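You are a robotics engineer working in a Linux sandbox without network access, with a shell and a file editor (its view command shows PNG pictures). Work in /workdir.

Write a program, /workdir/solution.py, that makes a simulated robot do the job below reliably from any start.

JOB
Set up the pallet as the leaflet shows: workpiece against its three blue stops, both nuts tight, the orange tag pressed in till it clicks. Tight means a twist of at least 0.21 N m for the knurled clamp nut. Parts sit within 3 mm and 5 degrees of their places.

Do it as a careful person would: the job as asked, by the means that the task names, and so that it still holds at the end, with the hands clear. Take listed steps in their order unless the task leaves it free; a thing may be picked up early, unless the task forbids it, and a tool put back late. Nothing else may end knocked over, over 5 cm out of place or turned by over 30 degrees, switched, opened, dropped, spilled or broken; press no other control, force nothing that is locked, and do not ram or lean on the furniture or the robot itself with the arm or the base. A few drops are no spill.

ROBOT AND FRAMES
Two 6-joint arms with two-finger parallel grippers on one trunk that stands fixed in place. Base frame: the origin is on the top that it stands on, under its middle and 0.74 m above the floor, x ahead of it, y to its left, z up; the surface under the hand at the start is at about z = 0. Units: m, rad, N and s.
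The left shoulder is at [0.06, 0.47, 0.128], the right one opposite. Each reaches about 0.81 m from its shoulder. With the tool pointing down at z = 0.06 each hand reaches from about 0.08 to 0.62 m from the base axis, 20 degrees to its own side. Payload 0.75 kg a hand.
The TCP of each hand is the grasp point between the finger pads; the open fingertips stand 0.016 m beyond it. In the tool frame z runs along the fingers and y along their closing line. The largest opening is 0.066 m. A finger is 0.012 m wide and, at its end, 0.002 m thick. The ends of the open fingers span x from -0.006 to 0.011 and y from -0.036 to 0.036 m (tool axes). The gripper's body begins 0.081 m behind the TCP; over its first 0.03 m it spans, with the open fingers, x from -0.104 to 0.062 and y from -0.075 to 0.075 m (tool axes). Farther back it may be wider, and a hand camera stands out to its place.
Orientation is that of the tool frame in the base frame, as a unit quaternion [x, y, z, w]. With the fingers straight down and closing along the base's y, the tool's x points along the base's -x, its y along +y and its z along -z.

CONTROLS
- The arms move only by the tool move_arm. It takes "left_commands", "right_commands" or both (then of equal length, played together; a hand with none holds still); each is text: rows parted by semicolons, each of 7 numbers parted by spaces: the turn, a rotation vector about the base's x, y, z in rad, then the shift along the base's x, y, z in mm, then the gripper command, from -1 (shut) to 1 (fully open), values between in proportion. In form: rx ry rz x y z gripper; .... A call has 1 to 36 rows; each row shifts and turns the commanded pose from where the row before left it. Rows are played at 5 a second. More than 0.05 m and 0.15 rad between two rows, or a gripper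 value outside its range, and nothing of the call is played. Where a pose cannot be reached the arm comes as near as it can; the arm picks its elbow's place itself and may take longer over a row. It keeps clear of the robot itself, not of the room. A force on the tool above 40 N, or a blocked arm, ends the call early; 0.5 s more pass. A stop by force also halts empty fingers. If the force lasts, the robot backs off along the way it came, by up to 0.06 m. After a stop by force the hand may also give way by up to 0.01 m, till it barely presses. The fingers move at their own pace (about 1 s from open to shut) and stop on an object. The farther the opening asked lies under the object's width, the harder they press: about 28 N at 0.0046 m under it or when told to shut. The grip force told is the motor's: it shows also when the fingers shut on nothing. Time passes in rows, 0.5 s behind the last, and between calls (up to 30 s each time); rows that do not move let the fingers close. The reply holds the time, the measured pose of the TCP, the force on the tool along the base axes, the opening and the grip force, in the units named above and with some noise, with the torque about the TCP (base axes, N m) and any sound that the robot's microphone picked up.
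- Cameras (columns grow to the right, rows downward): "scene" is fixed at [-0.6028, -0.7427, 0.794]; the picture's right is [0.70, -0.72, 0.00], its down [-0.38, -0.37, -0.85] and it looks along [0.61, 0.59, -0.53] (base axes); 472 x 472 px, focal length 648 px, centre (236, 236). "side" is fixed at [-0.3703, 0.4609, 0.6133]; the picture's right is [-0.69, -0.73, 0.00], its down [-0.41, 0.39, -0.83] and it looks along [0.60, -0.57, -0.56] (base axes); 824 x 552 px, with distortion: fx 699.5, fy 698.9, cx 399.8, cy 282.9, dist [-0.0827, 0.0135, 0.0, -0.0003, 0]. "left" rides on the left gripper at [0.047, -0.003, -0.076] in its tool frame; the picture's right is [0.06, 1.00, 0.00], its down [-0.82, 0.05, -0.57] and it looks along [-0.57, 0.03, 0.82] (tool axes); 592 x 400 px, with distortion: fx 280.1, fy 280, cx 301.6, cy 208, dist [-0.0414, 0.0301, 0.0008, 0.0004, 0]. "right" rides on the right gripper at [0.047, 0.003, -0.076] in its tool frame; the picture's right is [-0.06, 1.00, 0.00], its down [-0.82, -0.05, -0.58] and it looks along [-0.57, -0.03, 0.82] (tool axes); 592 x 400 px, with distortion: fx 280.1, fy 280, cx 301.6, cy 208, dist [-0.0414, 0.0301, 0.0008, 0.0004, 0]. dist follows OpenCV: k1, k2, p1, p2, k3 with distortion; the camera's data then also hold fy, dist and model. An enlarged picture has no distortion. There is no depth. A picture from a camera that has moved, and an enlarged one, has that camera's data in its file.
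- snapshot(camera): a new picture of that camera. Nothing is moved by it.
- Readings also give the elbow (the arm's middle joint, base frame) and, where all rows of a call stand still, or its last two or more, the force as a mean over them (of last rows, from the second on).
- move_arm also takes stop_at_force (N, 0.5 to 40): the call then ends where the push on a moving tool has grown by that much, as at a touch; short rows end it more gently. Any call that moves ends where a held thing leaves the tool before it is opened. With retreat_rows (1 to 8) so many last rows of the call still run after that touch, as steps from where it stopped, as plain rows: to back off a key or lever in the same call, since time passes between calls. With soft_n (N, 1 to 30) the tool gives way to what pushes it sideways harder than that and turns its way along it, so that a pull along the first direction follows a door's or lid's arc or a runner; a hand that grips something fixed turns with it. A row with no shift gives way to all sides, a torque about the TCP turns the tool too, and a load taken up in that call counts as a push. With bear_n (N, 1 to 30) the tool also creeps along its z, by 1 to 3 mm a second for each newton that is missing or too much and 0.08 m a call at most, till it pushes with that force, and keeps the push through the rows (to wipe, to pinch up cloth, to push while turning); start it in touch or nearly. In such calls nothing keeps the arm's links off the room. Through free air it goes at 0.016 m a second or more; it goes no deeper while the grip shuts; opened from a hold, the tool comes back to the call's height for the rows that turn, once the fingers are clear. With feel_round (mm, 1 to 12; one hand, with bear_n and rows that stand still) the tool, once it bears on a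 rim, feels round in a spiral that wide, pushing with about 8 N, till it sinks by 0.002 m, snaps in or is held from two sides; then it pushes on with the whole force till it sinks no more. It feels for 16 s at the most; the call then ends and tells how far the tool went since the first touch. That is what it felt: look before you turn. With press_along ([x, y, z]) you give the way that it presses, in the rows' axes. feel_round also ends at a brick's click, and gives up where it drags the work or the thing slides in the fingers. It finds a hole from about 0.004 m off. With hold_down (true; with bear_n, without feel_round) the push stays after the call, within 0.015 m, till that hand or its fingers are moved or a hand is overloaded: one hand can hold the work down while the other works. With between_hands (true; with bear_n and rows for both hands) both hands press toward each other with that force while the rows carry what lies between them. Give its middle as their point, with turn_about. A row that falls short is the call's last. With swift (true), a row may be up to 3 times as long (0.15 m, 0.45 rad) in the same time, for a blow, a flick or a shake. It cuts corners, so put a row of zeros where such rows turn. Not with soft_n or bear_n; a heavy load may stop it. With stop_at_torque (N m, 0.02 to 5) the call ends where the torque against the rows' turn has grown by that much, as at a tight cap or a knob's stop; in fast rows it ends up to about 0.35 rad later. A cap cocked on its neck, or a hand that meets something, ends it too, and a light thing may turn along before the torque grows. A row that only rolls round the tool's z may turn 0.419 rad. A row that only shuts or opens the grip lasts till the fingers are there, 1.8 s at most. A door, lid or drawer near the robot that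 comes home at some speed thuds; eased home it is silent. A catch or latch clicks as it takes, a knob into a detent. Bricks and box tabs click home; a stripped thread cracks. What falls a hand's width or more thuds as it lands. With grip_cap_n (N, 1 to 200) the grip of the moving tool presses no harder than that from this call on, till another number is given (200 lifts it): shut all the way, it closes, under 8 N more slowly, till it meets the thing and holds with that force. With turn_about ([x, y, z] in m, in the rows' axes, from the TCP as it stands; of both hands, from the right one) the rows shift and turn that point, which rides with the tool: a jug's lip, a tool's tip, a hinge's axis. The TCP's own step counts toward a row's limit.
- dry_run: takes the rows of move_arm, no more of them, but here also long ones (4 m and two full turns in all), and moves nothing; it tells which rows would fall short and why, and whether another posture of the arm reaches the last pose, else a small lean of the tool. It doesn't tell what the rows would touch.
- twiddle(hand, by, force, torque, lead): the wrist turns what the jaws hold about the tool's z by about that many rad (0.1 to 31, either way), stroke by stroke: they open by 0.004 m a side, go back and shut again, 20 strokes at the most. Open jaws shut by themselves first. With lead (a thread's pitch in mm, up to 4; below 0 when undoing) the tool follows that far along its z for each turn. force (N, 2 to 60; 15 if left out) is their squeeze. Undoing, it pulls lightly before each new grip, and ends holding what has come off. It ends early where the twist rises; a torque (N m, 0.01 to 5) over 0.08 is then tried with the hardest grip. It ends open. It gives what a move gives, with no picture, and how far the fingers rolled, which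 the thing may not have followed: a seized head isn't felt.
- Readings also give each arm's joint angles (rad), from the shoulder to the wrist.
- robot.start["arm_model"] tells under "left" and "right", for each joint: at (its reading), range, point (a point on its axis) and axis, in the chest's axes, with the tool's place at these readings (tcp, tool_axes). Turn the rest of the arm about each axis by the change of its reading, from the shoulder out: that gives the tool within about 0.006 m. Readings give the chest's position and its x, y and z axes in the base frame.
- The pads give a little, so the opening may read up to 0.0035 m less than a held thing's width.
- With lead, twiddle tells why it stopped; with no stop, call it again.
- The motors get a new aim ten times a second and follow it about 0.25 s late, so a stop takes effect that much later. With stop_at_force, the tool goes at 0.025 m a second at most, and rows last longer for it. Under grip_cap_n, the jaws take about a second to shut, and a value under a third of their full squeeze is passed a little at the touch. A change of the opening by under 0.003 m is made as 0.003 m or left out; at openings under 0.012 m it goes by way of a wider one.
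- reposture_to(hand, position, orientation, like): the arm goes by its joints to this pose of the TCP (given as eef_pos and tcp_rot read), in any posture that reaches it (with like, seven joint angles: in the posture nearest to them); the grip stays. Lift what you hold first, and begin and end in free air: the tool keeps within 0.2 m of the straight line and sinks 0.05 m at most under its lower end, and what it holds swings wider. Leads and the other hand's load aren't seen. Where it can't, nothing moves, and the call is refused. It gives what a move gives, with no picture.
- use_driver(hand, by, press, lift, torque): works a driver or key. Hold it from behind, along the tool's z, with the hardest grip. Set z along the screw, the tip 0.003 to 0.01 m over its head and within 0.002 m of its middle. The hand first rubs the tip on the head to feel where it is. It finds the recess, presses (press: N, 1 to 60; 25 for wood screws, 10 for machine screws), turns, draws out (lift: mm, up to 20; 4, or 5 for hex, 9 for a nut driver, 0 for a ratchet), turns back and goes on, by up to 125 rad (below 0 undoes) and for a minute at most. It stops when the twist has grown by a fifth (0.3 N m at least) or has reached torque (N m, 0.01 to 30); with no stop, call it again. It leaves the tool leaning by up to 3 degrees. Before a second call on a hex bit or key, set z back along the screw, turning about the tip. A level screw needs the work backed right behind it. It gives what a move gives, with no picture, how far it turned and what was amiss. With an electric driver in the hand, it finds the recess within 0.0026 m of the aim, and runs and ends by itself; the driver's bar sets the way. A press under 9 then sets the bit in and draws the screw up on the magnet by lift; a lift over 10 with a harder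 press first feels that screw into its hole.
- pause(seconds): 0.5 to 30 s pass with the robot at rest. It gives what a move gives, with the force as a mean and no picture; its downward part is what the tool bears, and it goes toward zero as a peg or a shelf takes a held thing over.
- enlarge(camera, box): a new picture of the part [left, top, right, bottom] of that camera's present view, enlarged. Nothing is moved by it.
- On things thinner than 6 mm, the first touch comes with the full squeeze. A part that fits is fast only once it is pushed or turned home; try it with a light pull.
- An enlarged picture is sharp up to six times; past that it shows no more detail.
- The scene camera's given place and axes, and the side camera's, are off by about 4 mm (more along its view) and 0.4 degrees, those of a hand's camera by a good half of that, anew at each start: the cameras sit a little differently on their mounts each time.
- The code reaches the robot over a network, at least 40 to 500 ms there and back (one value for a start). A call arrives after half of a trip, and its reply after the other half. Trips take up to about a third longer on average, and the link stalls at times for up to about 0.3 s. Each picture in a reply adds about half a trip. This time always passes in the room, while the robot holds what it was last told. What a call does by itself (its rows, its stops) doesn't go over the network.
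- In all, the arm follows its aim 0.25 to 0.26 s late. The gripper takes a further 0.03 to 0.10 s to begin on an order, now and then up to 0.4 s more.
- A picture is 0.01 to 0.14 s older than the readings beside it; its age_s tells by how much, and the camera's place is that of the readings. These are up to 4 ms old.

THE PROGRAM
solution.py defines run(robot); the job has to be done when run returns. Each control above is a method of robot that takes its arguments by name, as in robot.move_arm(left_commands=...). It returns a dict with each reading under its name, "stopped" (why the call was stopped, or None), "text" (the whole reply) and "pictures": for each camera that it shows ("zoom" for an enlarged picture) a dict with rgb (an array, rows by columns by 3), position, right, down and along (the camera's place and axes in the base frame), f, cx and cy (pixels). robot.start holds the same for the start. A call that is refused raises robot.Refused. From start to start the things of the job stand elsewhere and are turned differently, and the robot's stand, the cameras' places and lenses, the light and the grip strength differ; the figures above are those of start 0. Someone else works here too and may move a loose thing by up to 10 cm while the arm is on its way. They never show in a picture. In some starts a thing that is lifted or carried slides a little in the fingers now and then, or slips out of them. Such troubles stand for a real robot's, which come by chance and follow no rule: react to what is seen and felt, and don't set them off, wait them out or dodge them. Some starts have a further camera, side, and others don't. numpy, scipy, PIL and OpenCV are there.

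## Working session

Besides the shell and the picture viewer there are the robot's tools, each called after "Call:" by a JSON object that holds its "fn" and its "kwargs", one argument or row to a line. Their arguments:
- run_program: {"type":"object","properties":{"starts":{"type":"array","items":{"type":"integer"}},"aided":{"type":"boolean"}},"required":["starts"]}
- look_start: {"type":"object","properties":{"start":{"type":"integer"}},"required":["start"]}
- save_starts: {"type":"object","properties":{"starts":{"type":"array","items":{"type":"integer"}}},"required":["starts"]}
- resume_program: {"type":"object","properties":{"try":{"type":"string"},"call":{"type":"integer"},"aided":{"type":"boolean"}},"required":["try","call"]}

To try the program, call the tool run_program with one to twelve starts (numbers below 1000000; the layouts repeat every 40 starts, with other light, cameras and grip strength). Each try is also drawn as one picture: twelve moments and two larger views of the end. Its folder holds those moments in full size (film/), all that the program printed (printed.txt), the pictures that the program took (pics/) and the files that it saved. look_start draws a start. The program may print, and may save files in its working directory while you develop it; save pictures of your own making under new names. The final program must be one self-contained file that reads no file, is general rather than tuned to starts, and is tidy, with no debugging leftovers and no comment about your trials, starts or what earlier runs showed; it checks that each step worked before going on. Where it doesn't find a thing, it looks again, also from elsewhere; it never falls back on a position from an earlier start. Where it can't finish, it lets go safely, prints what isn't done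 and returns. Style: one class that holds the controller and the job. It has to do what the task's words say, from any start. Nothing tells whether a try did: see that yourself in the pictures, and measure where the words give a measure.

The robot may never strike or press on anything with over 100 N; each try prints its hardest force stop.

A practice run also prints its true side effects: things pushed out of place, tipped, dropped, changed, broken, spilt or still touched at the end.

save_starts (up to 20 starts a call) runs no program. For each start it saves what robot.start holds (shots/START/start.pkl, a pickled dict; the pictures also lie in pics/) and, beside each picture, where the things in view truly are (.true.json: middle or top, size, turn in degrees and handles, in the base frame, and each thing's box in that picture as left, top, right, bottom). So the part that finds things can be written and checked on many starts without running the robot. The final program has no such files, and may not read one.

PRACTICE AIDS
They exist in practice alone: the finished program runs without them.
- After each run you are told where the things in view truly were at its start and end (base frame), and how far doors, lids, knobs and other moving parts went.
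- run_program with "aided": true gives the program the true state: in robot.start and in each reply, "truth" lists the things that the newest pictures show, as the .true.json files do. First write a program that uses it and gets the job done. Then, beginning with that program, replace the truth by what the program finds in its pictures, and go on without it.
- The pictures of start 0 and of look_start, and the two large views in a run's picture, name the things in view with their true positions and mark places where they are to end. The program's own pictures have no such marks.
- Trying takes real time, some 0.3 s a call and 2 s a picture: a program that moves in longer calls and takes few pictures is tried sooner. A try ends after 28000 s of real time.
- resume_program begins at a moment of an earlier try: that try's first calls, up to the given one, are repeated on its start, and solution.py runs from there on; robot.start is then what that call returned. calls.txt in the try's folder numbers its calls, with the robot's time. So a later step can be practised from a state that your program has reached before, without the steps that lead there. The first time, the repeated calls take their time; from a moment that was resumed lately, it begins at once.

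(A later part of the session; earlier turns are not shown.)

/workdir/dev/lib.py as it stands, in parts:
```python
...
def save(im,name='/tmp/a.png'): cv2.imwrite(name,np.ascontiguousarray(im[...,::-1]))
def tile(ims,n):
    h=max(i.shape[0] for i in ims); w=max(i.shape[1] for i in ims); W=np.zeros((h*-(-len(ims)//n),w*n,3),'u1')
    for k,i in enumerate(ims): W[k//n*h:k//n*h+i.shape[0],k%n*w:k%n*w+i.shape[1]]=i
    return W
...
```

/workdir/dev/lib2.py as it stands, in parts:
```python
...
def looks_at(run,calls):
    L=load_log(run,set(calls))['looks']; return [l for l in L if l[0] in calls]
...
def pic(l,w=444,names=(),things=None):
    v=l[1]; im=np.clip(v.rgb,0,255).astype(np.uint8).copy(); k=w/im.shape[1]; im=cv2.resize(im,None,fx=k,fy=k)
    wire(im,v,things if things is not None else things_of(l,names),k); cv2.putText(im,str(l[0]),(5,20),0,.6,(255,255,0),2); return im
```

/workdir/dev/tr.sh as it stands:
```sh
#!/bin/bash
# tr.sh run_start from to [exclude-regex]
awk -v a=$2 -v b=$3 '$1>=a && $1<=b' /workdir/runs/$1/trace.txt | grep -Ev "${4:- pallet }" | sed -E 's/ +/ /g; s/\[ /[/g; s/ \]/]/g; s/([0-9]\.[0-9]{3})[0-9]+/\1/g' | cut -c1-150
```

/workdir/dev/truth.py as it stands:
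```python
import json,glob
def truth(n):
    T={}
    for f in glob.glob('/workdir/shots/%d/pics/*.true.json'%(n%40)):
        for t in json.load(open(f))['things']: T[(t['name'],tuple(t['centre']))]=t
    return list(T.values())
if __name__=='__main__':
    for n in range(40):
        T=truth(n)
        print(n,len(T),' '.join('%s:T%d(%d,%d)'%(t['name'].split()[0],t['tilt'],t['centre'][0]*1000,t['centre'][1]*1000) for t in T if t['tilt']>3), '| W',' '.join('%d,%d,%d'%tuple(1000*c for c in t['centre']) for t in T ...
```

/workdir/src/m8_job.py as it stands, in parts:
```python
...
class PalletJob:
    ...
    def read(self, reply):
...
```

```bash
cd /workdir; dev/tr.sh 036_start24 52 200; sed -n 245,265p src/m9_steps.py
```

```text
52 t92 found strap [163.25 -250.96 19.01] [0. -0. 1.] 0.82 0.92
52 t92 found strap [155.41 -290.12 19.01] [0. -0. 1.] 0.84 0.94
52 t92 found stop pin [202.78 130.26 37.] [-0. -0. 1.] 0.97 0.6
52 t92 found stop pin [202.96 176.16 37.] [-0. -0. 1.] 0.96 0.56
52 t92 found stop pin [203.31 222.3 37.] [0. -0. 1.] 0.96 0.63
52 t92 found rest pad [114.45 86.95 10.13] [-0.01 -1. 0.03] 0.81 0.62
52 t92 found rest pad [110.99 176.81 26.5] [0. -0. 1.] 0.94 0.67
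52 t92 found rest pad [111.27 222.8 26.5] [0. -0. 1.] 0.92 0.61
52 t92 found datum ball [157.02 176.56 27.] [-0. -0. 1.] 0.86 0.35
52 t92 found datum ball [157.3 222.51 27.] [0. -0. 1.] 0.84 0.4
52 t92 found tag [163.93 84.83 10.22] [0.04 -0.82 0.57] 0.46 0.73
52 t92 found nut [163.02 -216.22 25.] [0. 0. 1.] 0.86 0.52
52 t92 found heel post [248.96 175.92 40.] [-0. -0. 1.] 0.94 0.33
52 t92 found nut [141.85 -322.4 25.] [0. 0. 1.] 0.79 0.55
52 t92 found heel post [318.12 240.27 8.87] [1. -0.03 0.01] 0.84 0.51
52 t92 found workpiece [256.4 -290.03 36.51] [-0. -0. 1.] 0.78 0.99
52 t92 found washer [101.46 -206.03 25.75] [-0. 0. 1.] 0.82 0.95
52 t92 found washer [81.24 -308.43 25.75] [-0. 0. 1.] 0.78 0.86
52 t92 leaflet [352.81 -99.59] -2.166 [9, 7] 18
52 t92 CP survey
52 t92 choice left 6.3 [[-0. -0. -1.] [-1.93 -0.52 18.5]] [[-0. 0. -1.] [110.66 174.84 39.5]]
55 t107 refit rest pad 0.82 0.53 88 [-0.02 -0. 0. 0.08 0.74 -0.05]
57 t109 refit rest pad 0.77 0.57 81 [-0.02 -0. 0. 0.17 0.03 -0.14]
59 t111 grip left rest pad 20 18.700 28.001
61 t113 hold [1.06 -0.11 17.46] [0.01 -0.01 -1.] [0.97 0.91 0.91 0.84 0.57]
61 t113 placing left 2.0 [[-0.43 -0.9 0.01] [-0. -0.01 -1.]]
63 t119 hold [0.81 -0.08 17.95] [0.01 -0.01 -1.] [0.91 0.84 0.86 0.7 0.52]
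65 t121 !! stopped in row 5 (left hand): the held thing left the tool; the commanded pose is now the measured one
65 t121 CP mishap left arm: stopped in row 5 (left hand): the held thing left the tool; the commanded pose is now the measured one
67 t124 lost rest pad [179.77 -40.09 97.39]
67 t124 further the rest pad has slipped out
80 t146 choice left 8.6 [[0.12 0.12 -0.98] [-2.8 -2.8 17.98]] [[-0.05 0.17 -0.98] [112.44 219.01 38.98]]
84 t157 refit rest pad 0.88 0.73 89 [-0.01 -0. 0. -0.42 0.99 -0.3]
86 t159 refit rest pad 0.75 0.26 90 [-0.01 -0.01 -0. 0.16 -0.18 -0.86]
88 t162 grip left rest pad 20 18.5 27.0
90 t164 hold [0.75 -0.21 18.49] [0.14 0. -0.99] [0.91 0.92 0.88 0. 0.5]
90 t164 placing left 1.7 [[-0.99 -0.08 0.14] [-0.14 -0.01 -0.99]]
92 t168 hold [0.79 -0.22 18.16] [0.14 0. -0.99] [0.91 0.95 0.87 0.59 0.5]
97 t173 CP mishap something is in the way of the left hand
100 t176 hold [0.47 -0.1 19.09] [0.13 0.01 -0.99] [0.89 0.95 0.74 0.66 0.]
100 t176 placing left 1.5 [[0.99 -0.09 0.13] [0.13 -0.02 -0.99]]
102 t183 hold [0.63 -0.13 18.5] [0.14 0.01 -0.99] [0.96 0.93 0.82 0.56 0.]
109 t191 CP mishap something is in the way of the left hand
112 t195 hold [0.63 -0.22 18.47] [0.14 0.01 -0.99] [0.98 0.98 0.88 0.6 0.46]
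112 t195 putdown [295.84 -5.76 32.24] 30.439
125 t226 lost rest pad [299.36 -6.91 19.85]
125 t226 found rest pad [298.71 -7.84 17.5] [0. 0. 1.] 0.8 0.55
125 t226 traced rest pad [298.72 -7.83 17.19] 0.777
142 t269 lost rest pad [114.45 86.95 10.13]
142 t269 found rest pad [114.35 87.18 10.1] [0. -1. 0.02] 0.86 0.75
142 t269 choice left 17.6 [[0.94 -0. 0.34] [-10.12 0. 1.19]] [[-0. -0.36 -0.93] [114.36 91.69 20.13]]
145 t277 refit rest pad 0.94 0.77 84 [0.03 -0. -0.34 0.44 -0.18 0.02]
147 t279 refit rest pad 0.91 0.76 90 [0.06 0. -0.02 -0.02 -0.17 -0.11]
150 t283 grip left rest pad 20 18.5 28.875
152 t285 hold [-5.5 -0.11 8.63] [0.94 -0. 0.35] [0.87 0.81 0.79 0.57 0.48]
152 t285 handover 9.9 [210.25 97.45 123.55] [[0. 0. -1.] [0. 2. 18.5]]
155 t297 hold [-5.56 -0.11 8.66] [0.94 -0. 0.35] [0.91 0.75 0.77 0.47 0.46]
158 t302 refit rest pad 0.84 0.37 71 [-0.05 0.19 0.32 -1.17 -0.74 -0.59]
160 t304 refit rest pad 0.83 0.32 59 [0.26 0.01 -0.18 0.15 0.21 0.02]
162 t307 grip right rest pad 20 18.5 27.0
166 t317 hold [1.88 -0.12 19.51] [-0.01 0. -1.] [0.99 0.82 0.81 0.56 0.54]
166 t317 placing right 1.1 [[-0.94 0.35 -0.01] [0.01 0. -1.]]
168 t322 hold [2.45 -0.1 18.55] [0. 0. -1.] [0.96 0.85 0.93 0.82 0.53]
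173 t327 CP mishap something is in the way of the right hand
176 t331 hold [2.4 -0.21 18.34] [0.01 0.02 -1.] [0.97 0.94 0.95 0.49 0.65]
176 t331 placing right 1.7 [[-0.49 0.87 0.01] [0.02 0.02 -1.]]
178 t333 hold [2.27 -0.25 18.72] [0. 0.02 -1.] [0.95 0.82 0.82 0.49 0.51]
183 t338 CP mishap something is in the way of the right hand
186 t342 hold [2.12 -0.25 18.4] [0.03 0.03 -1.] [0.91 0.86 0.85 0. 0.48]
186 t342 placing right 1.9 [[0.77 0.64 0.03] [0.04 -0. -1.]]
189 t352 hold [2.15 -0.27 18.32] [0.03 0.03 -1.] [0.91 0.87 0.92 0.47 0.61]
195 t358 CP mishap something is in the way of the right hand
198 t362 hold [1.46 -0.13 18.91] [0.02 0. -1.] [0.91 0.83 0.9 0.5 0.49]
198 t362 putdown [289.67 -116.53 32.94] 31.963
            self.grip(arm, choice.part, choice.grasp, choice.width, 40 if makeshift else 5)
            self.glide(arm, raised(arm.tool, 40), trust=0.5)
            if not makeshift:
                self.check_hold(arm)
                return arm
            self.put_down(arm)
        raise Mishap(f"can't get hold of a {step.name}")

    def hand_over(self, giver, way):
        part, taker = giver.held, self.other(giver)
        LOG('handover', round(way.cost, 1), way.meeting[:3, 3], way.grasp[:3, 2:].T)
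        self.park(taker)
        self.travel(giver, way.meeting @ inverse(giver.hold))
        self.check_hold(giver)
        self.grip(taker, part, way.grasp, way.width)
        self.let_go(giver)
        self.park(giver)
        self.check_hold(taker)
        return taker

    def put_down(self, arm):
```

```bash
cd /workdir; cat > /tmp/a.py <<'E'
import pickle,numpy as np,sys
exec(open('/workdir/dev/lib2.py').read())
import inspect
d=pickle.load(open('/workdir/runs/036_start24/log.pkl','rb')) if False else None
E
sed -n 1,80p dev/lib2.py; grep -n "def load_log" -A14 dev/lib.py; grep -n "def show_calls" -A14 dev/lib.py
```

```text
exec(open('/workdir/dev/lib.py').read()); exec(open('/workdir/dev/spy.py').read())
PalletJob.look=_look
def LOG(*a): print(*[str(x).replace('\n','') for x in a])
def load_log(run,calls=None):
    L=pickle.load(open('/workdir/runs/%s/log.pkl'%run,'rb')); tints={'left':[],'right':[]}; keep=[]
    if L['base']:
        try: tints={a.name:list(a.tints) for a in job_of(run).arms}
        except Exception: pass
    F=sorted((f for f in glob.glob('/workdir/runs/%s/pics/*.png'%run) if not f.split('/')[-1].startswith('000') and 'scene' not in f),key=lambda f:int(f.split('/')[-1].split('_')[0]))
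    assert len(F)>=len(L['looks']),(len(F),len(L['looks']))
    for l,f in zip(L['looks'],F[-len(L['looks']):]):
        v=l[1]
        if calls is not None and l[0] not in calls and (len(tints[v.arm])>11 or "zoom" in f): continue
        p=load_pic(f[:-4])
        w=view_of(p,tints[v.arm],'zoom' in f); v.rgb,v.labels=w.rgb,w.labels
        v.labels[covered(v,l[3],hand_shape(round(l[4])).pieces[:4],0.012)]=HIDDEN; keep.append(l)
    L['looks']=keep
    return L
def cps(run): return sorted(int(f.split('cp')[-1][:-4]) for f in glob.glob('/workdir/runs/%s/cp*.pkl'%run))
def job_of(run,n=None): return load_job(run,n or cps(run)[0],models())
def survey_views(run,n=None):
    """the survey's views with calibrated poses"""
    J=job_of(run); n=n or cps(run)[0]; V=[]
    for l in load_log(run,range(n+1))['looks']:
        if l[0]<=n:
            v=l[1]; a=[a for a in J.arms if a.name==v.arm][0]; v.arm=a; v.pose=J.outlook(a,forward(a.links,v.joints)).pose; V.append(v)
    return J,V
def wire(im,view,things,k=1,col=(255,0,255)):
    for t in things:
        for it in t.model.pieces:
            a,b=hull_edges(it.rough)[:2]; pts,_=along_lines(a,b,2.0); px,d=project(view,carry(t.pose,pts))
            for p in ((px[d>5]+.5)*k-.5).round().astype(int):
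                if 0<=p[0]<im.shape[1] and 0<=p[1]<im.shape[0]: im[p[1],p[0]]=col
    return im
def scene_view(run):
    return view_of(load_pic(sorted(glob.glob('/workdir/runs/%s/pics/*scene.png'%run))[-1][:-4]),[])
def looks_at(run,calls):
    L=load_log(run,set(calls))['looks']; return [l for l in L if l[0] in calls]
def raw_looks(run): return pickle.load(open('/workdir/runs/%s/log.pkl'%run,'rb'))['looks']
def things_of(l,names=None):
    M=models(); return [Record(model=M[n],pose=p) for n,p in l[2] if n in M and (names is None or n in names)]
def pic(l,w=444,names=(),things=None):
    v=l[1]; im=np.clip(v.rgb,0,255).astype(np.uint8).copy(); k=w/im.shape[1]; im=cv2.resize(im,None,fx=k,fy=k)
    wire(im,v,things if things is not None else things_of(l,names),k); cv2.putText(im,str(l[0]),(5,20),0,.6,(255,255,0),2); return im
67:def load_log(run):
68-    L=pickle.load(open('/workdir/runs/%s/log.pkl'%run,'rb'))
69-    for l in L['looks']: l[1].rgb=l[1].rgb.astype('f4')
70-    return L
71-def show_looks(run,calls,n=3,scale=1,nxt=True,only=None,out='/tmp/a.png'):
72-    """looks at these call numbers, with the things as believed at the next look (nxt) or at this one"""
73-    L=load_log(run)['looks']; ims=[]
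74-    for k,l in enumerate(L):
75-        if l[0] in calls:
76-            T=[Record(model=models()[nm],pose=p) for nm,p in l[2] if nm in models() and (only is None or nm in only)]
77-            im=overlay(l[1],T if only!=[] else [],gain=1.4); im=cv2.resize(im,None,fx=scale,fy=scale,interpolation=cv2.INTER_AREA); cv2.putText(im,str(l[0]),(5,20),0,.6,(255,255,0),2); ims.append(im)
78-    save(tile(ims,n),out)
79-def show_calls(run,a,b):
80-    L=load_log(run)
81-    for k,(n,kw,r) in enumerate(L['calls'],L['base']+1):
79:def show_calls(run,a,b):
80-    L=load_log(run)
81-    for k,(n,kw,r) in enumerate(L['calls'],L['base']+1):
82-        if a<=k<=b and 'clock' in r:
83-            h='left' if 'left_commands' in kw or kw.get('hand')=='left' else 'right'
84-            rows=np.array([x.split() for x in kw.get(h+'_commands','0 0 0 0 0 0 0').split(';')],float)
85-            print(k,n,h[0],len(rows),'d',rows[:,3:6].sum(0).round(1),'pos',(np.array(r[h+'_eef_pos'])*1000).round(1),'F',r[h+'_ft_force'],'gap %.1f'%(r[h+'_finger_gap']*1000),r['stopped'] or '')
86-def show_fit(run,calls,name,n=4,size=330,mm=60,out='/tmp/a.png',ret=False):
87-    """crops round the named part, drawn as believed at the next look (carried along with the tool if held)"""
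88-    L=load_log(run)['looks']; ims=[]
89-    for k,l in enumerate(L):
90-        if l[0] in calls:
91-            def near(l): return min(range(len(l[2])),key=lambda i:norm(l[2][i][1][:3,3]-l[3][:3,3])+1e6*(l[2][i][0]!=name))
92-            i=near(l); p=l[2][i][1]
93-            if k+1<len(L) and len(L[k+1][2])==len(l[2]):
```

```bash
cd /workdir; cat > /tmp/a.py <<'E'
exec(open('/workdir/dev/lib2.py').read())
def calls(run,a,b):
    L=pickle.load(open('/workdir/runs/%s/log.pkl'%run,'rb'))
    for k,(n,kw,r) in enumerate(L['calls'],L['base']+1):
        if a<=k<=b and 'clock' in r and n not in('snapshot','enlarge'):
            h='left' if 'left_commands' in kw or kw.get('hand')=='left' else 'right'
            rows=np.array([x.split() for x in kw.get(h+'_commands','0 0 0 0 0 0 0').split(';')],float)
            print(k,n,h[0],len(rows),'d',rows[:,3:6].sum(0).round(1),'pos',(np.array(r[h+'_eef_pos'])*1000).round(1),'F',r[h+'_ft_force'],'gap %.1f'%(r[h+'_finger_gap']*1000),r['stopped'] or '')
calls('036_start24',91,110)
calls('036_start24',167,184)
l=looks_at('036_start24',[94,96,170,172,173,107,108])
print([x[0] for x in l])
save(tile([pic(x,592,('rest pad','pallet')) for x in l],2),'/tmp/a.png')
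E
rm -f /tmp/a.png; python3 /tmp/a.py; sed -n '/^def calls/,/stopped/p' /tmp/a.py >> dev/lib2.py
```

```text
91 move_arm l 14 d [  76.7 -256.2   50.8] pos [182.9 -32.1 125.2] F [-2.1, 4.9, -0.8] gap 18.5 
94 move_arm l 5 d [  0.5   1.9 -61. ] pos [185.4 -31.8  69.3] F [0.1, -1.0, 0.0] gap 18.3 
96 move_arm l 5 d [-7.5 -0.4 -8.3] pos [185.3 -31.1  68.3] F [2.5, 0.6, 12.2] gap 18.5 
97 move_arm l 5 d [-1.4  0.  -4.4] pos [185.3 -31.1  68.3] F [1.7, 3.0, 15.7] gap 18.5 
98 pause r 1 d [0. 0. 0.] pos [ 388.5 -332.5  313.8] F [-0.6, 0.0, 0.9] gap 66.0 
99 move_arm l 7 d [ 1.4 -1.8 63.1] pos [180.3 -28.7 100.4] F [0.4, 0.9, -2.1] gap 18.3 
101 move_arm l 29 d [-3.9  1.  18.7] pos [177.8 -30.4 122.6] F [0.9, -2.3, -0.7] gap 18.5 
104 move_arm l 5 d [  1.   -0.4 -67.7] pos [179.3 -31.5  69.2] F [0.6, -0.8, 0.8] gap 18.3 
106 move_arm l 5 d [ -0.4   1.7 -10. ] pos [179.2 -31.   65.8] F [-0.4, 0.4, 10.7] gap 18.5 
107 move_arm l 5 d [-0.1  0.8 -4. ] pos [179.2 -30.7  65.7] F [-0.9, 2.6, 14.3] gap 18.5 
108 move_arm l 5 d [-0.1  0.6 -4. ] pos [179.3 -30.7  65.6] F [-1.5, 3.5, 15.3] gap 18.5 
109 move_arm l 5 d [-0.1  0.6 -4. ] pos [179.3 -30.7  65.5] F [-0.9, 2.7, 17.7] gap 18.5 
110 pause r 1 d [0. 0. 0.] pos [ 388.3 -332.7  314.3] F [0.9, -0.3, -0.4] gap 66.0 
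167 move_arm r 21 d [ -34.2 -121.5    3.8] pos [175.1 -37.8 129.9] F [-0.1, -1.3, -0.3] gap 18.5 
170 move_arm r 5 d [  5.2  -2.8 -72.9] pos [177.5 -35.3  72.5] F [0.0, 0.2, 0.6] gap 18.5 
172 move_arm r 5 d [-1.  -2.2 -9.3] pos [177.2 -36.3  70.6] F [-0.8, -1.8, 14.1] gap 18.7 
173 move_arm r 5 d [-0.4 -0.7 -4.3] pos [177.1 -36.4  70.5] F [-1.0, -2.2, 17.1] gap 18.7 
174 pause r 1 d [0. 0. 0.] pos [177.1 -36.4  70.5] F [-0.5, -1.6, 16.8] gap 18.7 
175 move_arm r 7 d [ 1.2  2.8 60.8] pos [176.9 -40.6 103.4] F [-0.9, 0.2, 0.2] gap 18.7 
177 move_arm r 9 d [-4.8  0.7 23.2] pos [176.1 -40.2 127.4] F [-0.3, 0.8, 0.3] gap 18.7 
180 move_arm r 5 d [ -1.3  -1.  -70.4] pos [175.3 -37.3  73.2] F [0.6, 1.3, 0.7] gap 18.7 
182 move_arm r 5 d [-0.1 -1.7 -9.4] pos [174.6 -37.9  70.5] F [-0.7, -4.3, 12.5] gap 18.7 
183 move_arm r 5 d [ 4.7 -1.8 -4. ] pos [174.7 -37.5  70.3] F [-2.0, -2.7, 16.7] gap 18.7 
184 pause r 1 d [0. 0. 0.] pos [174.7 -37.4  70.3] F [-2.1, -2.3, 16.7] gap 18.7 
[]Traceback (most recent call last):
  File "/tmp/a.py", line 13, in <module>
    save(tile([pic(x,592,('rest pad','pallet')) for x in l],2),'/tmp/a.png')
         ~~~~^^^^^^^^^^^^^^^^^^^^^^^^^^^^^^^^^^^^^^^^^^^^^^^^^
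  File "<string>", line 21, in tile
ValueError: max() iterable argument is empty
```

View /tmp/a.png

```text
The path /tmp/a.png does not exist. Please provide a valid path.
```

```bash
cd /workdir; cat > /tmp/a.py <<'E'
exec(open('/workdir/dev/lib2.py').read())
l=looks_at('036_start24',[93,95,169,171])
print([x[0] for x in l])
save(tile([pic(x,592,()) for x in l],2),'/tmp/a.png')
E
rm -f /tmp/a.png; python3 /tmp/a.py
```

```text
[93, 95, 169, 171]
```

View /tmp/a.png

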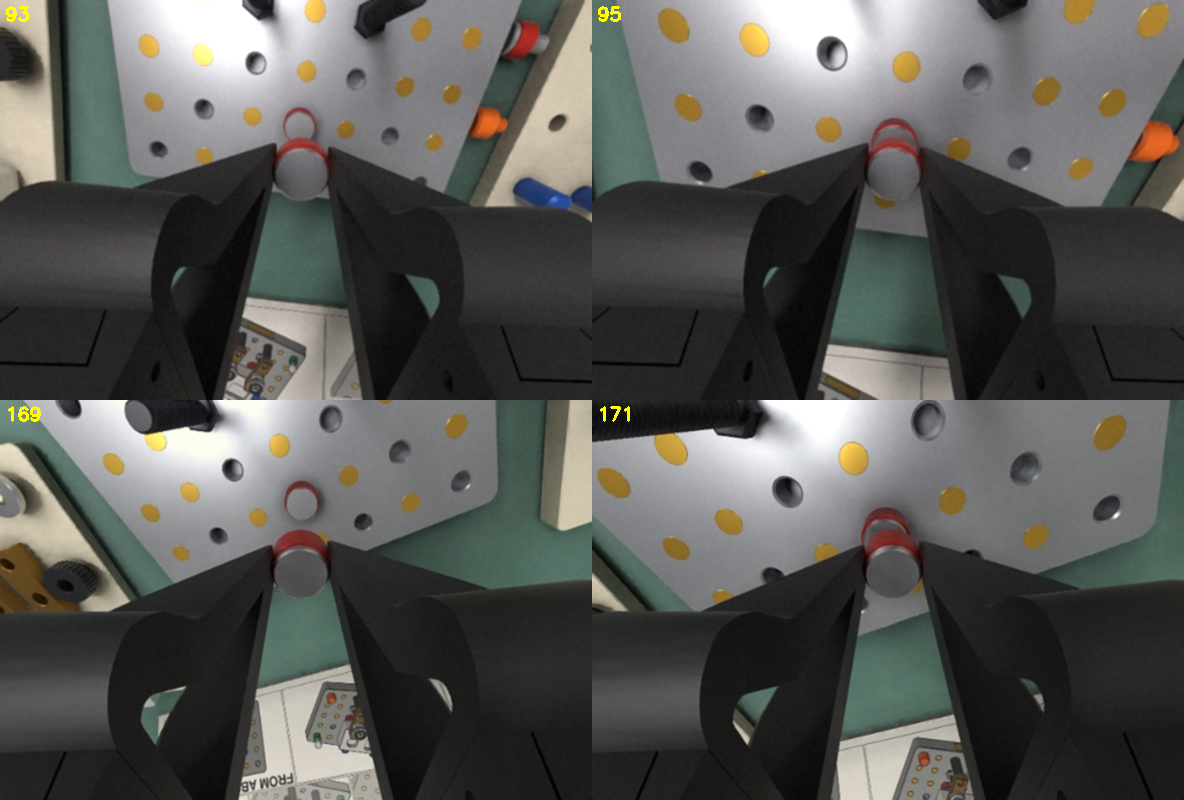

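```bash
cd /workdir; cat src/m6_find.py; cat src/m3_things.py
```

```text
# ---------------------------------------------------------------- finding things

BENCH = np.array([[-120, -450], [450, 450]])
DEBUG = []


def heart(thing):
    return carry(thing.pose, thing.model.heart)


def unspun(part):
    """What keeps a fit from spinning a round part about its axis."""
    return stiffness([9, 9, 9 if part.model.flat else 1e-3, 99, 99, 99], part.pose)


def colour_cloud(colour, views, labels, heights, things=()):
    """Points in free space that some view shows in this colour."""
    dice, points = np.random.default_rng(0), []
    for view, picture in zip(views, labels):
        pixels = np.argwhere(picture == colour)[:, ::-1]
        pixels = pixels[dice.permutation(len(pixels))[:2500]]
        rays = np.c_[(pixels - view.centre) / view.focal, np.ones(len(pixels))] @ view.pose[:3, :3].T
        depth = (dice.uniform(*heights, len(rays)) - view.pose[2, 3]) / np.minimum(rays[:, 2], -1e-3)
        points.append((view.pose[:3, 3] + rays * depth[:, None])[depth < 450])
    points = np.vstack(points)
    points = points[np.all((points[:, :2] > BENCH[0]) & (points[:, :2] < BENCH[1]), axis=1)]
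    for thing in things:
        points = points[distance_to(thing.model.pieces, carry(inverse(thing.pose), points)) > 3]
    return points


def votes_for(colour, points, views, labels):
    """How many views speak for this colour at each point; none if there is no clear majority."""
    found = np.array([labels_at(view, picture, points) for view, picture in zip(views, labels)])
    votes = EVIDENCE[colour, found].sum(axis=0)
    return votes * (votes > 0.2 * np.sum(found != HIDDEN, axis=0))


def views_on(point, views, things, count=7):
    """The numbers of the views that show the point largest."""
    sizes = [view.focal / norm(point - view.pose[:3, 3])
             * (labels_at(view, view.labels, point) != HIDDEN) for view in views]
    return [k for k in np.argsort(sizes)[::-1]
            if sizes[k] > 0.55 and not hidden(views[k].pose[:3, 3], point[None], things)[0]][:count]


def find_board(model, views, guesses, reach):
    """A tray or the easel, level and near one of the guesses."""
    board = Record(model=model, pose=seek(model, guesses, np.array([0, 0, 0.2, reach, reach, 0]),
                                          views, [view.labels for view in views], 10, 100))
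    fit(views, [board], [(board, board.pose, stiffness([1e-4, 1e-4, 0.02, 3, 3, 0.01]))])
    return board


def find_leaflet(views):
    guesses = shift(grid([320, 360], np.arange(-150, 151, 50), [0]))
    leaflet = find_board(leaflet_shape(), views, guesses, 20)
    return leaflet if agreement(leaflet, views, [view.labels for view in views]) > 0 else None


def find_tray(model, side, views):
    labels = [view.labels for view in views]
    points = colour_cloud(CREAM, views, labels, [model.height] * 2)
    points = points[(points[:, 1] * side > 60) & (points[:, 0] < 350)]
    points = points[votes_for(CREAM, points, views, labels) >= 2]
    if len(points) < 100:
        return None
    middle = np.percentile(points, [10, 90], axis=0).mean(axis=0)
    return find_board(model, views, shift(middle) @ about(Z, np.arange(0, 180, 20) * DEG), 15)


def unexplained(view, things):
    """The view's labels, with the bare metal and paper of the things shown as mere background
    and all else of them as hidden."""
    labels = view.labels.copy()
    for thing in things:
        pieces = thing.model.pieces
        if thing.model.name in ("pallet", "leaflet"):
            labels[covered(view, thing.pose, pieces[:1], 0.006) & (view.labels == METAL)] = TABLE
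            pieces = pieces[1:] + [face for face in thing.model.marks if face.colour != TABLE]
        if not thing.model.name.endswith("tray"):
            labels[covered(view, thing.pose, pieces, 0.006)] = HIDDEN
    return labels


def examine(model, guesses, spread, views, labels, others):
    """The part that fits the views best near the guesses: upright, upside down or aslant."""
    spread = np.array(spread)
    first, found = seek(model, guesses, spread, views, labels), []
    upright = swung(first @ shift(model.heart), Z) @ shift(-model.heart)
    cases = [(upright, 0, 0.1), (upright @ model.reverse, 0, 0.1 if model.flat else 0.0)]
    if abs(first[2, 2]) < np.cos(10 * DEG):
        cases += [(first, 1, 0.0), (first @ model.reverse, 1, 0.0)]
    for guess, aslant, bonus in cases:
        free = np.array([aslant, aslant, 1, 1, 1, 1])
        part = Record(model=model, pose=seek(model, guess, spread * free / 3, views, labels, 4, 100))
        fit(views, [part], [(part, part.pose, stiffness(free * np.repeat([0.1, 2], 3) + 1e-3))],
            others, (5, 3, 2))
        part.score = match(model, part.pose[None], views, labels)[0][0]
        part.agreement = agreement(part, views, labels)
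        part.merit = (part.support + part.agreement + bonus) * has_room(part, others)
        found.append(part)
    return max(found, key=lambda part: part.merit)


def has_room(part, things):
    """Whether the part could be where it seems to be. Shanks and studs may share room with it."""
    for thing in things:
        if thing.model.name in ("pallet", "pin tray"):
            gap = distance_to(thing.model.pieces[:1], carry(inverse(thing.pose), heart(part))) - 4
        else:
            gap = clearance(part.model, part.pose, [thing])[0]
        if gap < -5:
            return False
    return lowest(part.model, part.pose) > -5


def find_parts(models, views, known, top):
    """Loose parts of the given shapes, each of which is listed as often as it is missing. They
    are sought up to the height of top."""
    labels, parts = [unexplained(view, known) for view in views], []
    for colour in (BROWN, BLUE, RED, GREEN, ORANGE, BLACK, METAL):
        missing = [model for model in models if model.colour == colour]
        points = colour_cloud(colour, views, labels, (2, top), known) if missing else []
        spare = 8
        while missing and len(points) and spare > 0:
            votes = votes_for(colour, points, views, labels)
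            near = norm(points - points[votes.argmax()], axis=1) < 14
            if votes.max() < 1.5:
                break
            place, points = points[near & (votes > 0.7 * votes.max())].mean(axis=0), points[~near]
            index, found = views_on(place, views, known), []
            for model in {model.name: model for model in missing if len(index) > 1}.values():
                part = examine(model, shift(place) @ model.rests, [0.2] * 3 + [model.radius / 5] * 3,
                               [views[k] for k in index], [labels[k] for k in index], known + parts)
                DEBUG.append(part)
                part.ok = False
                if part.agreement > 0 and part.support > 0.4 and part.merit > 0.8:
                    found.append(part)
            spare -= 0.2 if len(index) < 2 else not found
            if found:
                parts.append(max(found, key=lambda part: part.score * part.support))
                parts[-1].ok = True
                del missing[[model.name for model in missing].index(parts[-1].model.name)]
                for view, picture in zip(views, labels):
                    picture[covered(view, parts[-1].pose, parts[-1].model.pieces, 0.006)] = HIDDEN
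    return parts


def traced(part, views, things):
    """Moves a part that its colour doesn't set off onto the edges near it, and tells whether
    they show it to be there."""
    fit(views, [part], [(part, part.pose, stiffness([0.05] * 3 + [4] * 3))], things, (8, 5, 3, 2, 2))
    return part.support > 0.5 and part.shown > 40


def rests_on(part, board):
    under = carry(inverse(board.pose), heart(part)) * [1, 1, 0] - 5 * Z
    return distance_to(board.model.pieces[:1], under) < 0


def rested(part, boards):
    """The part's pose, set to the height at which it rests: on the bench, on a board, with its
    shank in a hole of it or on one of its pegs."""
    if part.model.name == "washer" and part.pose[2, 2] < 0:
        part.pose = part.pose @ part.model.reverse
    levels, low = [0.0], lowest(part.model, part.pose)
    for board in boards:
        if rests_on(part, board):
            levels += [board.model.height + offset for offset in (0, -12, 8)]
    miss = min((level - low for level in levels), key=abs)
    return raised(part.pose, miss * (abs(miss) < 3.5))


# ---------------------------------------------------------------- the things of the job

PALLET_TOP, PITCH, STUD_TOP = 24.0, 30.0, 70.0
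FINGERTIP, LENS_PLACE = np.array([2.0, 0.0, 16.0]), np.array([47.0, 2.9, -75.7])
SIGHT_LINE = np.linspace(LENS_PLACE, FINGERTIP, 11)[2:8]
PALLET_ROWS = ("o.ooo.o", "..S.S..", "..o.o..", ".o.o.o.", "o.o.o.o")  # hole, plug or stud


def site(column, row):
    return np.array([(column - 4) * PITCH, (row - 3) * PITCH])


def pallet_shape():
    pieces, marks = [slab(METAL, rounded(220, 160, 8), -PALLET_TOP, 0)], []
    for row, signs in enumerate(PALLET_ROWS, 1):
        for column, sign in enumerate(signs, 1):
            centre = site(column, row)
            if sign == "S":
                pieces += [turned(BLACK, [(5, 0), (5, STUD_TOP - 1), (4, STUD_TOP)], centre),
                           turned(OTHER, [(8.5, 0), (8.5, 8)], centre)]
            elif sign == "o":
                marks.append(mark(DIM, circle(5.6, centre), 0, trust=0.2))
            else:
                marks.append(mark(BROWN, circle(5.35, centre), 0, trust=2.0))
    plugs = np.array([face.corners.mean(axis=0) for face in marks if face.colour == BROWN])
    return shape("pallet", pieces, marks, 2.0, colour=METAL, plugs=plugs, height=PALLET_TOP)


def tray_shapes():
    holes = np.delete(grid((-69, -23, 23, 69), (-46, 0, 46)), 9, axis=0)
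    rack = shape("pin tray", [slab(CREAM, rounded(180, 134, 6), -21, 0)],
                 [mark(OTHER, circle(5.4, centre), 0) for centre in holes], 2.0,
                 colour=CREAM, height=21.0, holes=holes)
    tray = shape("clamp tray", [slab(CREAM, rounded(230, 150, 6), -13, 0)], (), 2.0,
                 colour=CREAM, height=13.0)
    return rack, tray


def grasp_table(model, holds):
    """Tool poses in a part's frame. A hold gives a point, the part's width there and how far
    the fingertips reach past the point. Grasps of one kind differ only by a spin of the part."""
    spins = about(Z, np.arange(0, 360, 180 if model.flat else 15) * DEG)
    own, rows = Record(model=model, pose=np.eye(4)), []
    for point, width, depth in holds:
        leaning = about(Y, np.arange(0, 360, 10) * DEG) @ shift(depth * Z - FINGERTIP)
        for tool in leaning[clearance(hand_shape(width + 2), shift(point) @ leaning, [own]) > 0.3]:
            end_on = abs(unit(carry(tool, LENS_PLACE))[2]) ** 16 * (not model.flat)
            rows += [(shift(point) @ spin @ tool, width, 6 / depth + 2 * end_on,
                      len(rows) + k * model.flat)
                     for k, spin in enumerate(spins)]
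    return Record(**dict(zip(("poses", "widths", "costs", "kinds"), map(np.array, zip(*rows)))))


def part_shape(name, colour, pieces, holds, marks=(), flat=False):
    """A loose part. Its origin is the middle of its seat, and its z points up once it is fitted.
    It is sought in each way that it may rest, about the heart of its main piece."""
    heart = pieces[0].centre
    angles = grid(np.arange(0, 360, 30), [0] if flat else [55, 90])
    angles = np.vstack([angles] + [[(0, 0), (0, 180)]] * (not flat)) * DEG
    rests = about(Z, angles[:, 0]) @ about(Y, angles[:, 1]) @ shift(-heart)
    reverse = shift(heart) @ about(Z if flat else Y, np.pi) @ shift(-heart)
    model = shape(name, pieces, marks, colour=colour, heart=heart, rests=rests, reverse=reverse,
                  flat=flat)
    model.grasps = grasp_table(model, holds)
    return model


def part_shapes():
    def shank(colour=METAL):
        return disc(colour, 5, -12, 0, 0.8)

    def creases(*rings):
        return [mark(CREASE, circle(radius), height) for radius, height in rings]

    sphere = [(8 * np.cos(a), 24 + 8 * np.sin(a)) for a in np.linspace(-80, 80, 9) * DEG]
    nose = np.array([(-40, -11), (28, -11), (38, -6), (38, 6), (28, 11), (-40, 11)])
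    block = rounded(100, 58, 3)
    by_shank = (-7.5 * Z, 10, 4)
    return {model.name: model for model in (
        part_shape("workpiece", METAL,
                   [slab(METAL, block, 23, 24, 0, 1), slab(OTHER, block, 0, 23, 1)],
                   [((x, 0, 14), 58, 8) for x in (0, -8, 8)],
                   [mark(OTHER, rounded(40, 29, 5, (-22, 7)), 24),
                    mark(OTHER, circle(12, (26, 7)), 24)], flat=True),
        part_shape("strap", BROWN, [slab(BROWN, nose, 0, 12, 0.8, 0.8)],
                   [((x, 0, 7), 22, 4.5) for x in (0, -8, 8, -16, 16, -24, 22)],
                   [mark(OTHER, circle(6.3), 12), mark(OTHER, circle(5.3, (-30, 0)), 12)], flat=True),
        part_shape("stop pin", BLUE, [disc(BLUE, 8, 0, 32, 0.4, 2), shank()],
                   [(height * Z, 16, depth) for height, depth in ((22, 9), (24, 5), (8, 5))]
                   + [by_shank], creases((8, 30), (6, 32))),
        part_shape("rest pad", RED,
                   [disc(RED, 10, 0, 11, 0.4, 0.8), disc(METAL, 9, 11, 14, 0, 0.6), shank()],
                   [(7 * Z, 20, 4.5), by_shank]),
        part_shape("datum ball", GREEN, [disc(GREEN, 8, 0, 12, 0.4, 0.6), disc(OTHER, 3.5, 12, 17),
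                                         turned(CHROME, sphere), shank()],
                   [(7.5 * Z, 16, 5), (9 * Z, 16, 4), by_shank]),
        part_shape("tag", ORANGE, [disc(ORANGE, 10, 0, 14, 0.4, 1.5), shank(ORANGE)],
                   [(8 * Z, 20, 4.5), (9.5 * Z, 20, 4), by_shank], creases((10, 12.5), (8.5, 14))),
        part_shape("heel post", BLACK,
                   [disc(BLACK, 9, 0, 38, 0.4, 0.6), disc(METAL, 4, 38, 47, 0, 1.5), shank()],
                   [(height * Z, 18, depth) for height, depth in ((28, 9), (29, 5), (9, 5))]),
        part_shape("nut", BLACK, [disc(BLACK, 14.9, 6, 18, 0.8, 1), disc(BLACK, 10, 0, 6)],
                   [(12 * Z, 30, 6)], [mark(OTHER, circle(6), 18, trust=0.3)]),
        part_shape("washer", METAL, [disc(METAL, 13, 4.5, 5, 0, 0.5), disc(OTHER, 13, 0, 4.5, 0.5)],
                   [(3 * Z, 26, 1.5), (2.5 * Z, 26, 6)], [mark(OTHER, circle(5.8), 5, trust=0.3)]))}


# The leaflet's steps in their order. Each has a part and its place in the pallet's frame, and how
# far above that place the part meets its hole or stud, is let go, and then comes to rest.
STEPS = [Record(name=name, place=shift([*site(*hole), height]) @ about(Z, spin * DEG), rim=rim,
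                drop=drop, proud=proud)
         for name, holes, height, spin, rim, drop, proud in (
             ("rest pad", [(4, 4), (3, 3), (5, 3)], 0, 0, 12, 0, 0),
             ("stop pin", [(3, 5), (5, 5), (2, 4)], 0, 0, 12, 0, 0),
             ("datum ball", [(7, 5), (1, 1)], 0, 0, 12, 0, 0),
             ("heel post", [(5, 1), (3, 1)], 0, 0, 12, 0, 0),
             ("workpiece", [(4 - 2 / PITCH, 3 + 23 / PITCH)], 14, 0, 0, 0, 0),
             ("strap", [(5, 2), (3, 2)], 38, 90, 32, 0, 0),
             ("washer", [(5, 2), (3, 2)], 50, 0, 20, 6, 0),
             ("nut", [(5, 2), (3, 2)], 55, 0, 15, 9, 9),
             ("tag", [(7, 1)], 0, 0, 12, 3, 2)) for hole in holes]


BESIDE_STOPS = np.array([2.0, -3.0, 0.0])  # where the workpiece is lowered, from its place


def sits_right(step, frame):
    """Whether a part with this pose in the pallet's frame is as it should be once let go."""
    x, y, z = (frame - step.place)[:3, 3]
    tilt = angle_between(frame[:3, 2], Z)
    spin = angle_between(frame[:3, 0], step.place[:3, 0]) * (step.name in ("workpiece", "strap"))
    if step.name == "workpiece" and max(x + 7 * spin, 30 * spin - y) > 0.7:
        return False
    return np.hypot(x, y) < 2.5 and z < step.proud + 2.2 and max(tilt, spin) < 3.5 * DEG
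```

```bash
cd /workdir; cat src/m4_sight.py
```

```text
# ---------------------------------------------------------------- seeing

TABLE_TINT = np.array([76.0, 100.0, 90.0])
HUES = {TABLE: (178, 230, 0.11), GREEN: (195, 250, 0.46), BLUE: (100, 165, 0.25),
        RED: (338, 380, 0.22), CREAM: (260, 320, 0.065), ORANGE: (302, 338, 0.36),
        BROWN: (255, 302, 0.27)}  # from and to in degrees, and the least saturation


def evidence_table():
    """How much a pixel of each colour (columns) speaks for a surface of each colour (rows)."""
    table = np.full((13, 13), -0.5)
    table[:, [TABLE, CREAM]] = -1
    np.fill_diagonal(table, 1)
    table[:, HIDDEN] = table[[OTHER, CHROME]] = 0
    table[[BLACK, METAL, DIM, DIM], [DIM, DIM, BLACK, METAL]] = 0.5, 0.4, 1, -0.3
    table[[METAL, ORANGE, GREEN], [CREAM, RED, BLACK]] = -0.7, 0, -0.2
    return table


EVIDENCE = evidence_table()


def table_colour(rgb):
    """The colour that the bench has in this picture, or None if little of it shows."""
    red, green, blue = np.moveaxis(cv2.blur(rgb, (5, 5))[::3, ::3].astype(float), -1, 0)
    bench = (green > 1.1 * red) & (green < 1.6 * red) & (green > 45) & (green > 0.92 * blue)
    return np.median(np.c_[red[bench], green[bench], blue[bench]], axis=0) \
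        if bench.mean() > 0.02 else None


def colour_labels(rgb):
    level = np.log(np.maximum(rgb, 0) + 12)
    warm, cool, light = level[..., 0] - level[..., 1], level[..., 2] - level[..., 1], level.max(2)
    hue, saturation = (np.degrees(np.arctan2(cool, warm)) - 30) % 360 + 30, np.hypot(warm, cool)
    labels = np.where(light < 4.45, DIM, METAL).astype(np.uint8)
    for colour, (start, end, least) in HUES.items():
        labels[(hue >= start) & (hue < end) & (saturation > least)] = colour
    labels[(light < 4.05) & (saturation < 0.2) & ((labels != TABLE) | (light < 3.8))] = BLACK
    return labels


def camera_of(picture):
    axes = Rotation.from_matrix(np.array([picture[k] for k in ("right", "down", "along")]).T)
    return pose(axes.as_matrix(), np.array(picture["position"]) * 1000)


def view_of(picture, tints, enlarged=False):
    """The picture without distortion and colour cast, with its camera and colour labels. The
    tints that the bench has had in this camera are kept up to date, and tell the cast."""
    bench = None if enlarged else table_colour(picture["rgb"])
    tints += [] if bench is None else [bench / bench[1] / TABLE_TINT * TABLE_TINT[1]]
    cast = np.median(tints, axis=0) if tints else 1.0
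    rgb, centre = picture["rgb"].astype(np.float32), np.array([picture["cx"], picture["cy"]]) - 0.5
    if any(picture.get("dist", ())):
        lens, plain = (np.array([[picture["f"], 0, centre[0]], [0, fy, centre[1]], [0, 0, 1]])
                       for fy in (picture["fy"], picture["f"]))
        maps = cv2.initUndistortRectifyMap(lens, np.array(picture["dist"], float), None, plain,
                                           rgb.shape[1::-1], cv2.CV_32FC1)
        rgb = cv2.remap(rgb, *maps, cv2.INTER_CUBIC, borderMode=cv2.BORDER_REPLICATE)
    rgb = cv2.GaussianBlur(rgb / np.float32(cast), (0, 0), 0.7)
    bench = table_colour(rgb)
    rgb *= 1.0 if bench is None else np.clip(TABLE_TINT[1] / bench[1], 0.8, 1.4)
    return Record(pose=camera_of(picture), rgb=rgb, labels=colour_labels(rgb), focal=picture["f"],
                  centre=centre)


def project(view, points):
    """Pixels and depths of points."""
    local = (points - view.pose[:3, 3]) @ view.pose[:3, :3]
    depth = np.maximum(local[..., 2], 1.0)
    return local[..., :2] / depth[..., None] * view.focal + view.centre, depth


def framed(view, pixels, border=0):
    height, width = view.labels.shape
    return ((pixels[..., 0] >= border) & (pixels[..., 0] < width - 1 - border)
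            & (pixels[..., 1] >= border) & (pixels[..., 1] < height - 1 - border))


def labels_at(view, labels, points):
    pixels, _ = project(view, points)
    inside = framed(view, pixels)
    index = (pixels * inside[..., None] + 0.5).astype(int)
    return np.where(inside, labels[index[..., 1], index[..., 0]], HIDDEN)


def covered(view, frame, pieces, margin):
    """The pixels that the pieces cover, and those within a margin, given as an angle."""
    mask = np.zeros(view.labels.shape, np.uint8)
    for item in pieces:
        pixels, depth = project(view, carry(frame, item.rough))
        if depth.max() > 1:
            hull = cv2.convexHull(np.clip(pixels, -2e4, 2e4).round().astype(np.int32))
            cv2.fillConvexPoly(mask, hull, 1)
            cv2.polylines(mask, [hull], True, 1, round(2 * margin * view.focal))
    return mask > 0


def hidden(eye, points, things):
    result, rays = np.zeros(len(points), bool), unit(points - eye)
    for thing in things:
        toward = carry(thing.pose, thing.model.centre) - eye
        if np.any(toward @ toward - (rays @ toward) ** 2 < thing.model.radius ** 2):
            back = inverse(thing.pose)
            result |= shadowed(thing.model.pieces, carry(back, eye), carry(back, points))
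    return result


def match(model, frames, views, labels):
    """For each pose, how many square mm of colour agree with the pictures, less those that
    don't, and how many are in sight at all."""
    points, spots = carry(frames, model.spots.points), model.spots
    score, seen = np.zeros((2, len(frames)))
    for view, picture in zip(views, labels):
        toward = np.einsum("kij,ki->kj", frames[:, :3, :3], view.pose[:3, 3] - frames[:, :3, 3])
        areas = spots.shown[np.argmax(toward @ SIGHT_LINES.T, axis=1)]
        areas = areas * np.where(spots.colours == model.colour, 1.0, 0.4)
        found = labels_at(view, picture, points)
        score += np.sum(areas * EVIDENCE[spots.colours, found], axis=1)
        seen += np.sum(areas * (found != HIDDEN), axis=1)
    return score, seen


def agreement(thing, views, labels):
    """From -1 to 1, how well the thing's colours agree with the pictures."""
    (score,), (seen,) = match(thing.model, thing.pose[None], views, labels)
    return score / (seen + 40)


def seek(model, guesses, spread, views, labels, rounds=7, crowd=160):
    """The pose near one of the guesses whose colours match best, by ever finer random tries."""
    dice = np.random.default_rng(0)
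    best = np.reshape(guesses, (-1, 4, 4))
    for level in range(rounds):
        parents = best[np.arange(max(crowd, 12 * len(best))) % len(best)]
        tries = np.concatenate([best, nudged(parents, dice.normal(size=(len(parents), 6))
                                             * spread * 0.68 ** level)])
        score = match(model, tries, views, labels)[0]
        best = tries[np.argsort(-score)[:12]]
    return best[0]


def outline(view, thing, others):
    """The points of the thing's outline that the camera can see."""
    edges, eye = thing.model.edges, view.pose[:3, 3]
    toward = carry(inverse(thing.pose), eye) - edges.points
    index = np.nonzero((np.sum(edges.first * toward, axis=1) > 0)
                       != (np.sum(edges.second * toward, axis=1) > 0))[0]
    points = carry(thing.pose, edges.points[index])
    pixels, depth = project(view, points)
    keep = framed(view, pixels, 4) & ((edges.colours[index] != CREASE) | (view.focal > 3 * depth))
    keep &= labels_at(view, view.labels, points) != HIDDEN
    keep[keep] = ~hidden(eye, points[keep], others)
    index, points, axes = index[keep], points[keep], thing.pose[:3, :3]
    tangents, rays = edges.tangents[index] @ axes.T, unit(points - eye)
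    across = np.cross(tangents, rays)
    across *= np.sign(np.sum(across * (edges.outward[index] @ axes.T), axis=1))[:, None]
    pixels, depth = project(view, points)
    flat = across @ view.pose[:3, :2]
    return Record(points=points, pixels=pixels, normals=unit(flat), colours=edges.colours[index],
                  slopes=across * (view.focal / depth / (norm(flat, axis=1) + 1e-9))[:, None],
                  weights=edges.weights[index] * norm(across, axis=1) * view.focal / depth)


def edge_offsets(view, line, reach):
    """How far out along its normal each outline point finds an edge, and how sure that is."""
    steps = np.arange(-2 * reach - 5, 2 * reach + 6) / 2
    where = (line.pixels[:, None] + line.normals[:, None] * steps[:, None]).astype(np.float32)
    profile = cv2.remap(view.rgb, where, None, cv2.INTER_LINEAR, borderMode=cv2.BORDER_REPLICATE)
    labels = cv2.remap(view.labels, where, None, cv2.INTER_NEAREST, borderValue=HIDDEN)
    alike = np.maximum(EVIDENCE[line.colours[:, None], labels], 0)
    contrast = norm(profile[:, 3:] - profile[:, :-3], axis=2)
    contrast = (contrast[:, 2:-2][:, 1:] + contrast[:, 2:-2][:, :-1]) / 2
    before, peak, after = contrast[:, :-2], contrast[:, 1:-1], contrast[:, 2:]
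    merit = (np.sqrt(peak) * (peak >= np.maximum(before, after)) * (0.4 + alike[:, 1:-9])
             * (1.6 - alike[:, 9:-1]) * np.exp(-(steps[5:-5] / reach) ** 2))
    best = np.arange(len(merit)), merit.argmax(axis=1)
    before, peak, after = before[best], peak[best], after[best]
    fine = np.clip((after - before) / (4 * peak - 2 * before - 2 * after + 1e-6), -0.5, 0.5)
    return steps[5:-5][best[1]] + fine / 2, np.clip((peak - 5) / 20, 0, 1) * (merit[best] > 0)


def stiffness(spread, frame=np.eye(4)):
    """The information matrix for a pose known to the given spreads about and along its axes."""
    axes = np.kron(np.eye(2), frame[:3, :3])
    return axes @ np.diag(1 / np.asarray(spread, float) ** 2) @ axes.T


def fit(views, things, loose, others=(), reaches=(6, 4, 2, 2)):
    """Moves the loose cameras and things, each given with the pose expected and how firmly,
    till the outlines of the things lie on edges. Each thing is told its support: the share of
    its outline that found an edge. Returns the information matrix of the result."""
    slots = {id(item): slice(6 * k, 6 * k + 6) for k, (item, _, _) in enumerate(loose)}
    screens = list(things) + list(others)
    for reach in reaches:
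        rows, offsets, weights, owners = [], [], [], []
        for view in views:
            for number, thing in enumerate(things):
                line = outline(view, thing, screens)
                if len(line.points):
                    offset, sure = edge_offsets(view, line, reach)
                    row = np.zeros((len(offset), 6 * len(loose)))
                    for item, sign in ((thing, 1), (view, -1)):
                        if id(item) in slots:
                            lever = line.points - item.pose[:3, 3]
                            row[:, slots[id(item)]] = sign * np.c_[np.cross(lever, line.slopes),
                                                                   line.slopes]
                    rows.append(row)
                    offsets.append(offset)
                    weights.append(np.c_[line.weights, sure])
                    owners.append(np.full(len(offset), number))
        firm, pull = np.zeros((6 * len(loose),) * 2), np.zeros(6 * len(loose))
        for item, expected, matrix in loose:
            firm[slots[id(item)], slots[id(item)]] = matrix
            pull[slots[id(item)]] = matrix @ step_between(item.pose, expected)
        for thing in things:
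            thing.support = thing.shown = 0.0
        if not rows:
            return firm
        rows, offsets, weights, owners = map(np.concatenate, (rows, offsets, weights, owners))
        step = np.zeros(len(pull))
        for scale in (reach / 2, reach / 3, reach / 4):
            trust = weights.prod(axis=1) / (1 + ((offsets - rows @ step) / scale) ** 2) ** 2
            information = firm + (rows.T * trust) @ rows
            step = np.linalg.solve(information, pull + rows.T @ (trust * offsets))
        for item, _, _ in loose:
            item.pose = nudged(item.pose, step[slots[id(item)]])
    good = weights[:, 0] * (weights[:, 1] > 0.2) * (abs(offsets - rows @ step) < reach / 2)
    for number, thing in enumerate(things):
        thing.shown = weights[owners == number, 0].sum()
        thing.support = good[owners == number].sum() / (thing.shown + 1e-6)
    return information


def pallet_in(view, model):
    """The pallet, found anywhere in the view by the pattern of its brass plugs, or None."""
    _, _, boxes, pixels = cv2.connectedComponentsWithStats(np.uint8(view.labels == BROWN))
    rays = np.c_[(pixels - view.centre) / view.focal, np.ones(len(pixels))] @ view.pose[:3, :3].T
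    depth = (PALLET_TOP - view.pose[2, 3]) / np.minimum(rays[:, 2], -0.01)
    size = boxes[:, 2:4].max(axis=1) * depth / view.focal
    keep = (size > 5) & (size < 16) & (boxes[:, 4] > 0.5 * boxes[:, 2] * boxes[:, 3])
    pixels, spots = pixels[keep], (view.pose[:3, 3] + rays * depth[:, None])[keep] @ [1, 1j, 0]
    plugs = model.plugs @ [1, 1j, 0]
    if len(spots) < 6:
        return None
    i, j, a, b = grid(*[np.arange(n) for n in (len(spots), len(spots), len(plugs), len(plugs))]).T
    span = abs(plugs[b] - plugs[a])
    scale = (spots[j] - spots[i]) / (plugs[b] - plugs[a] + 1e-6)
    fair = np.nonzero((i < j) & (abs(abs(scale) - 1) < 0.15) & (span > 55) & (span < 130))[0][:6000]
    laid = spots[i[fair], None] + scale[fair, None] * (plugs - plugs[a[fair], None])
    misses = abs(laid[:, None] - spots[:, None])
    lens = np.array([[view.focal, 0, view.centre[0]], [0, view.focal, view.centre[1]], [0, 0, 1]])
    for miss in misses[np.argsort(np.minimum(misses.min(axis=2), 10).sum(axis=1))[:40:8]]:
        near = miss.min(axis=1) < 7
        chosen = model.plugs[miss.argmin(axis=1)[near]]
        if len(np.unique(chosen, axis=0)) >= 6:
            solved, rotation, position = cv2.solvePnP(chosen, pixels[near], lens, None,
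                                                      flags=cv2.SOLVEPNP_IPPE)
            if not solved or not np.isfinite(rotation).all():
                continue
            found = Record(model=model, pose=view.pose @ shift(position[:, 0]) @ turn(rotation[:, 0]))
            if found.pose[2, 2] > np.cos(15 * DEG) and abs(found.pose[2, 3] - PALLET_TOP) < 40:
                fit([view], [found], [(found, found.pose, stiffness([0.05] * 3 + [20] * 3))])
                if found.support > 0.72 and found.shown > 600:
                    return found
    return None
```

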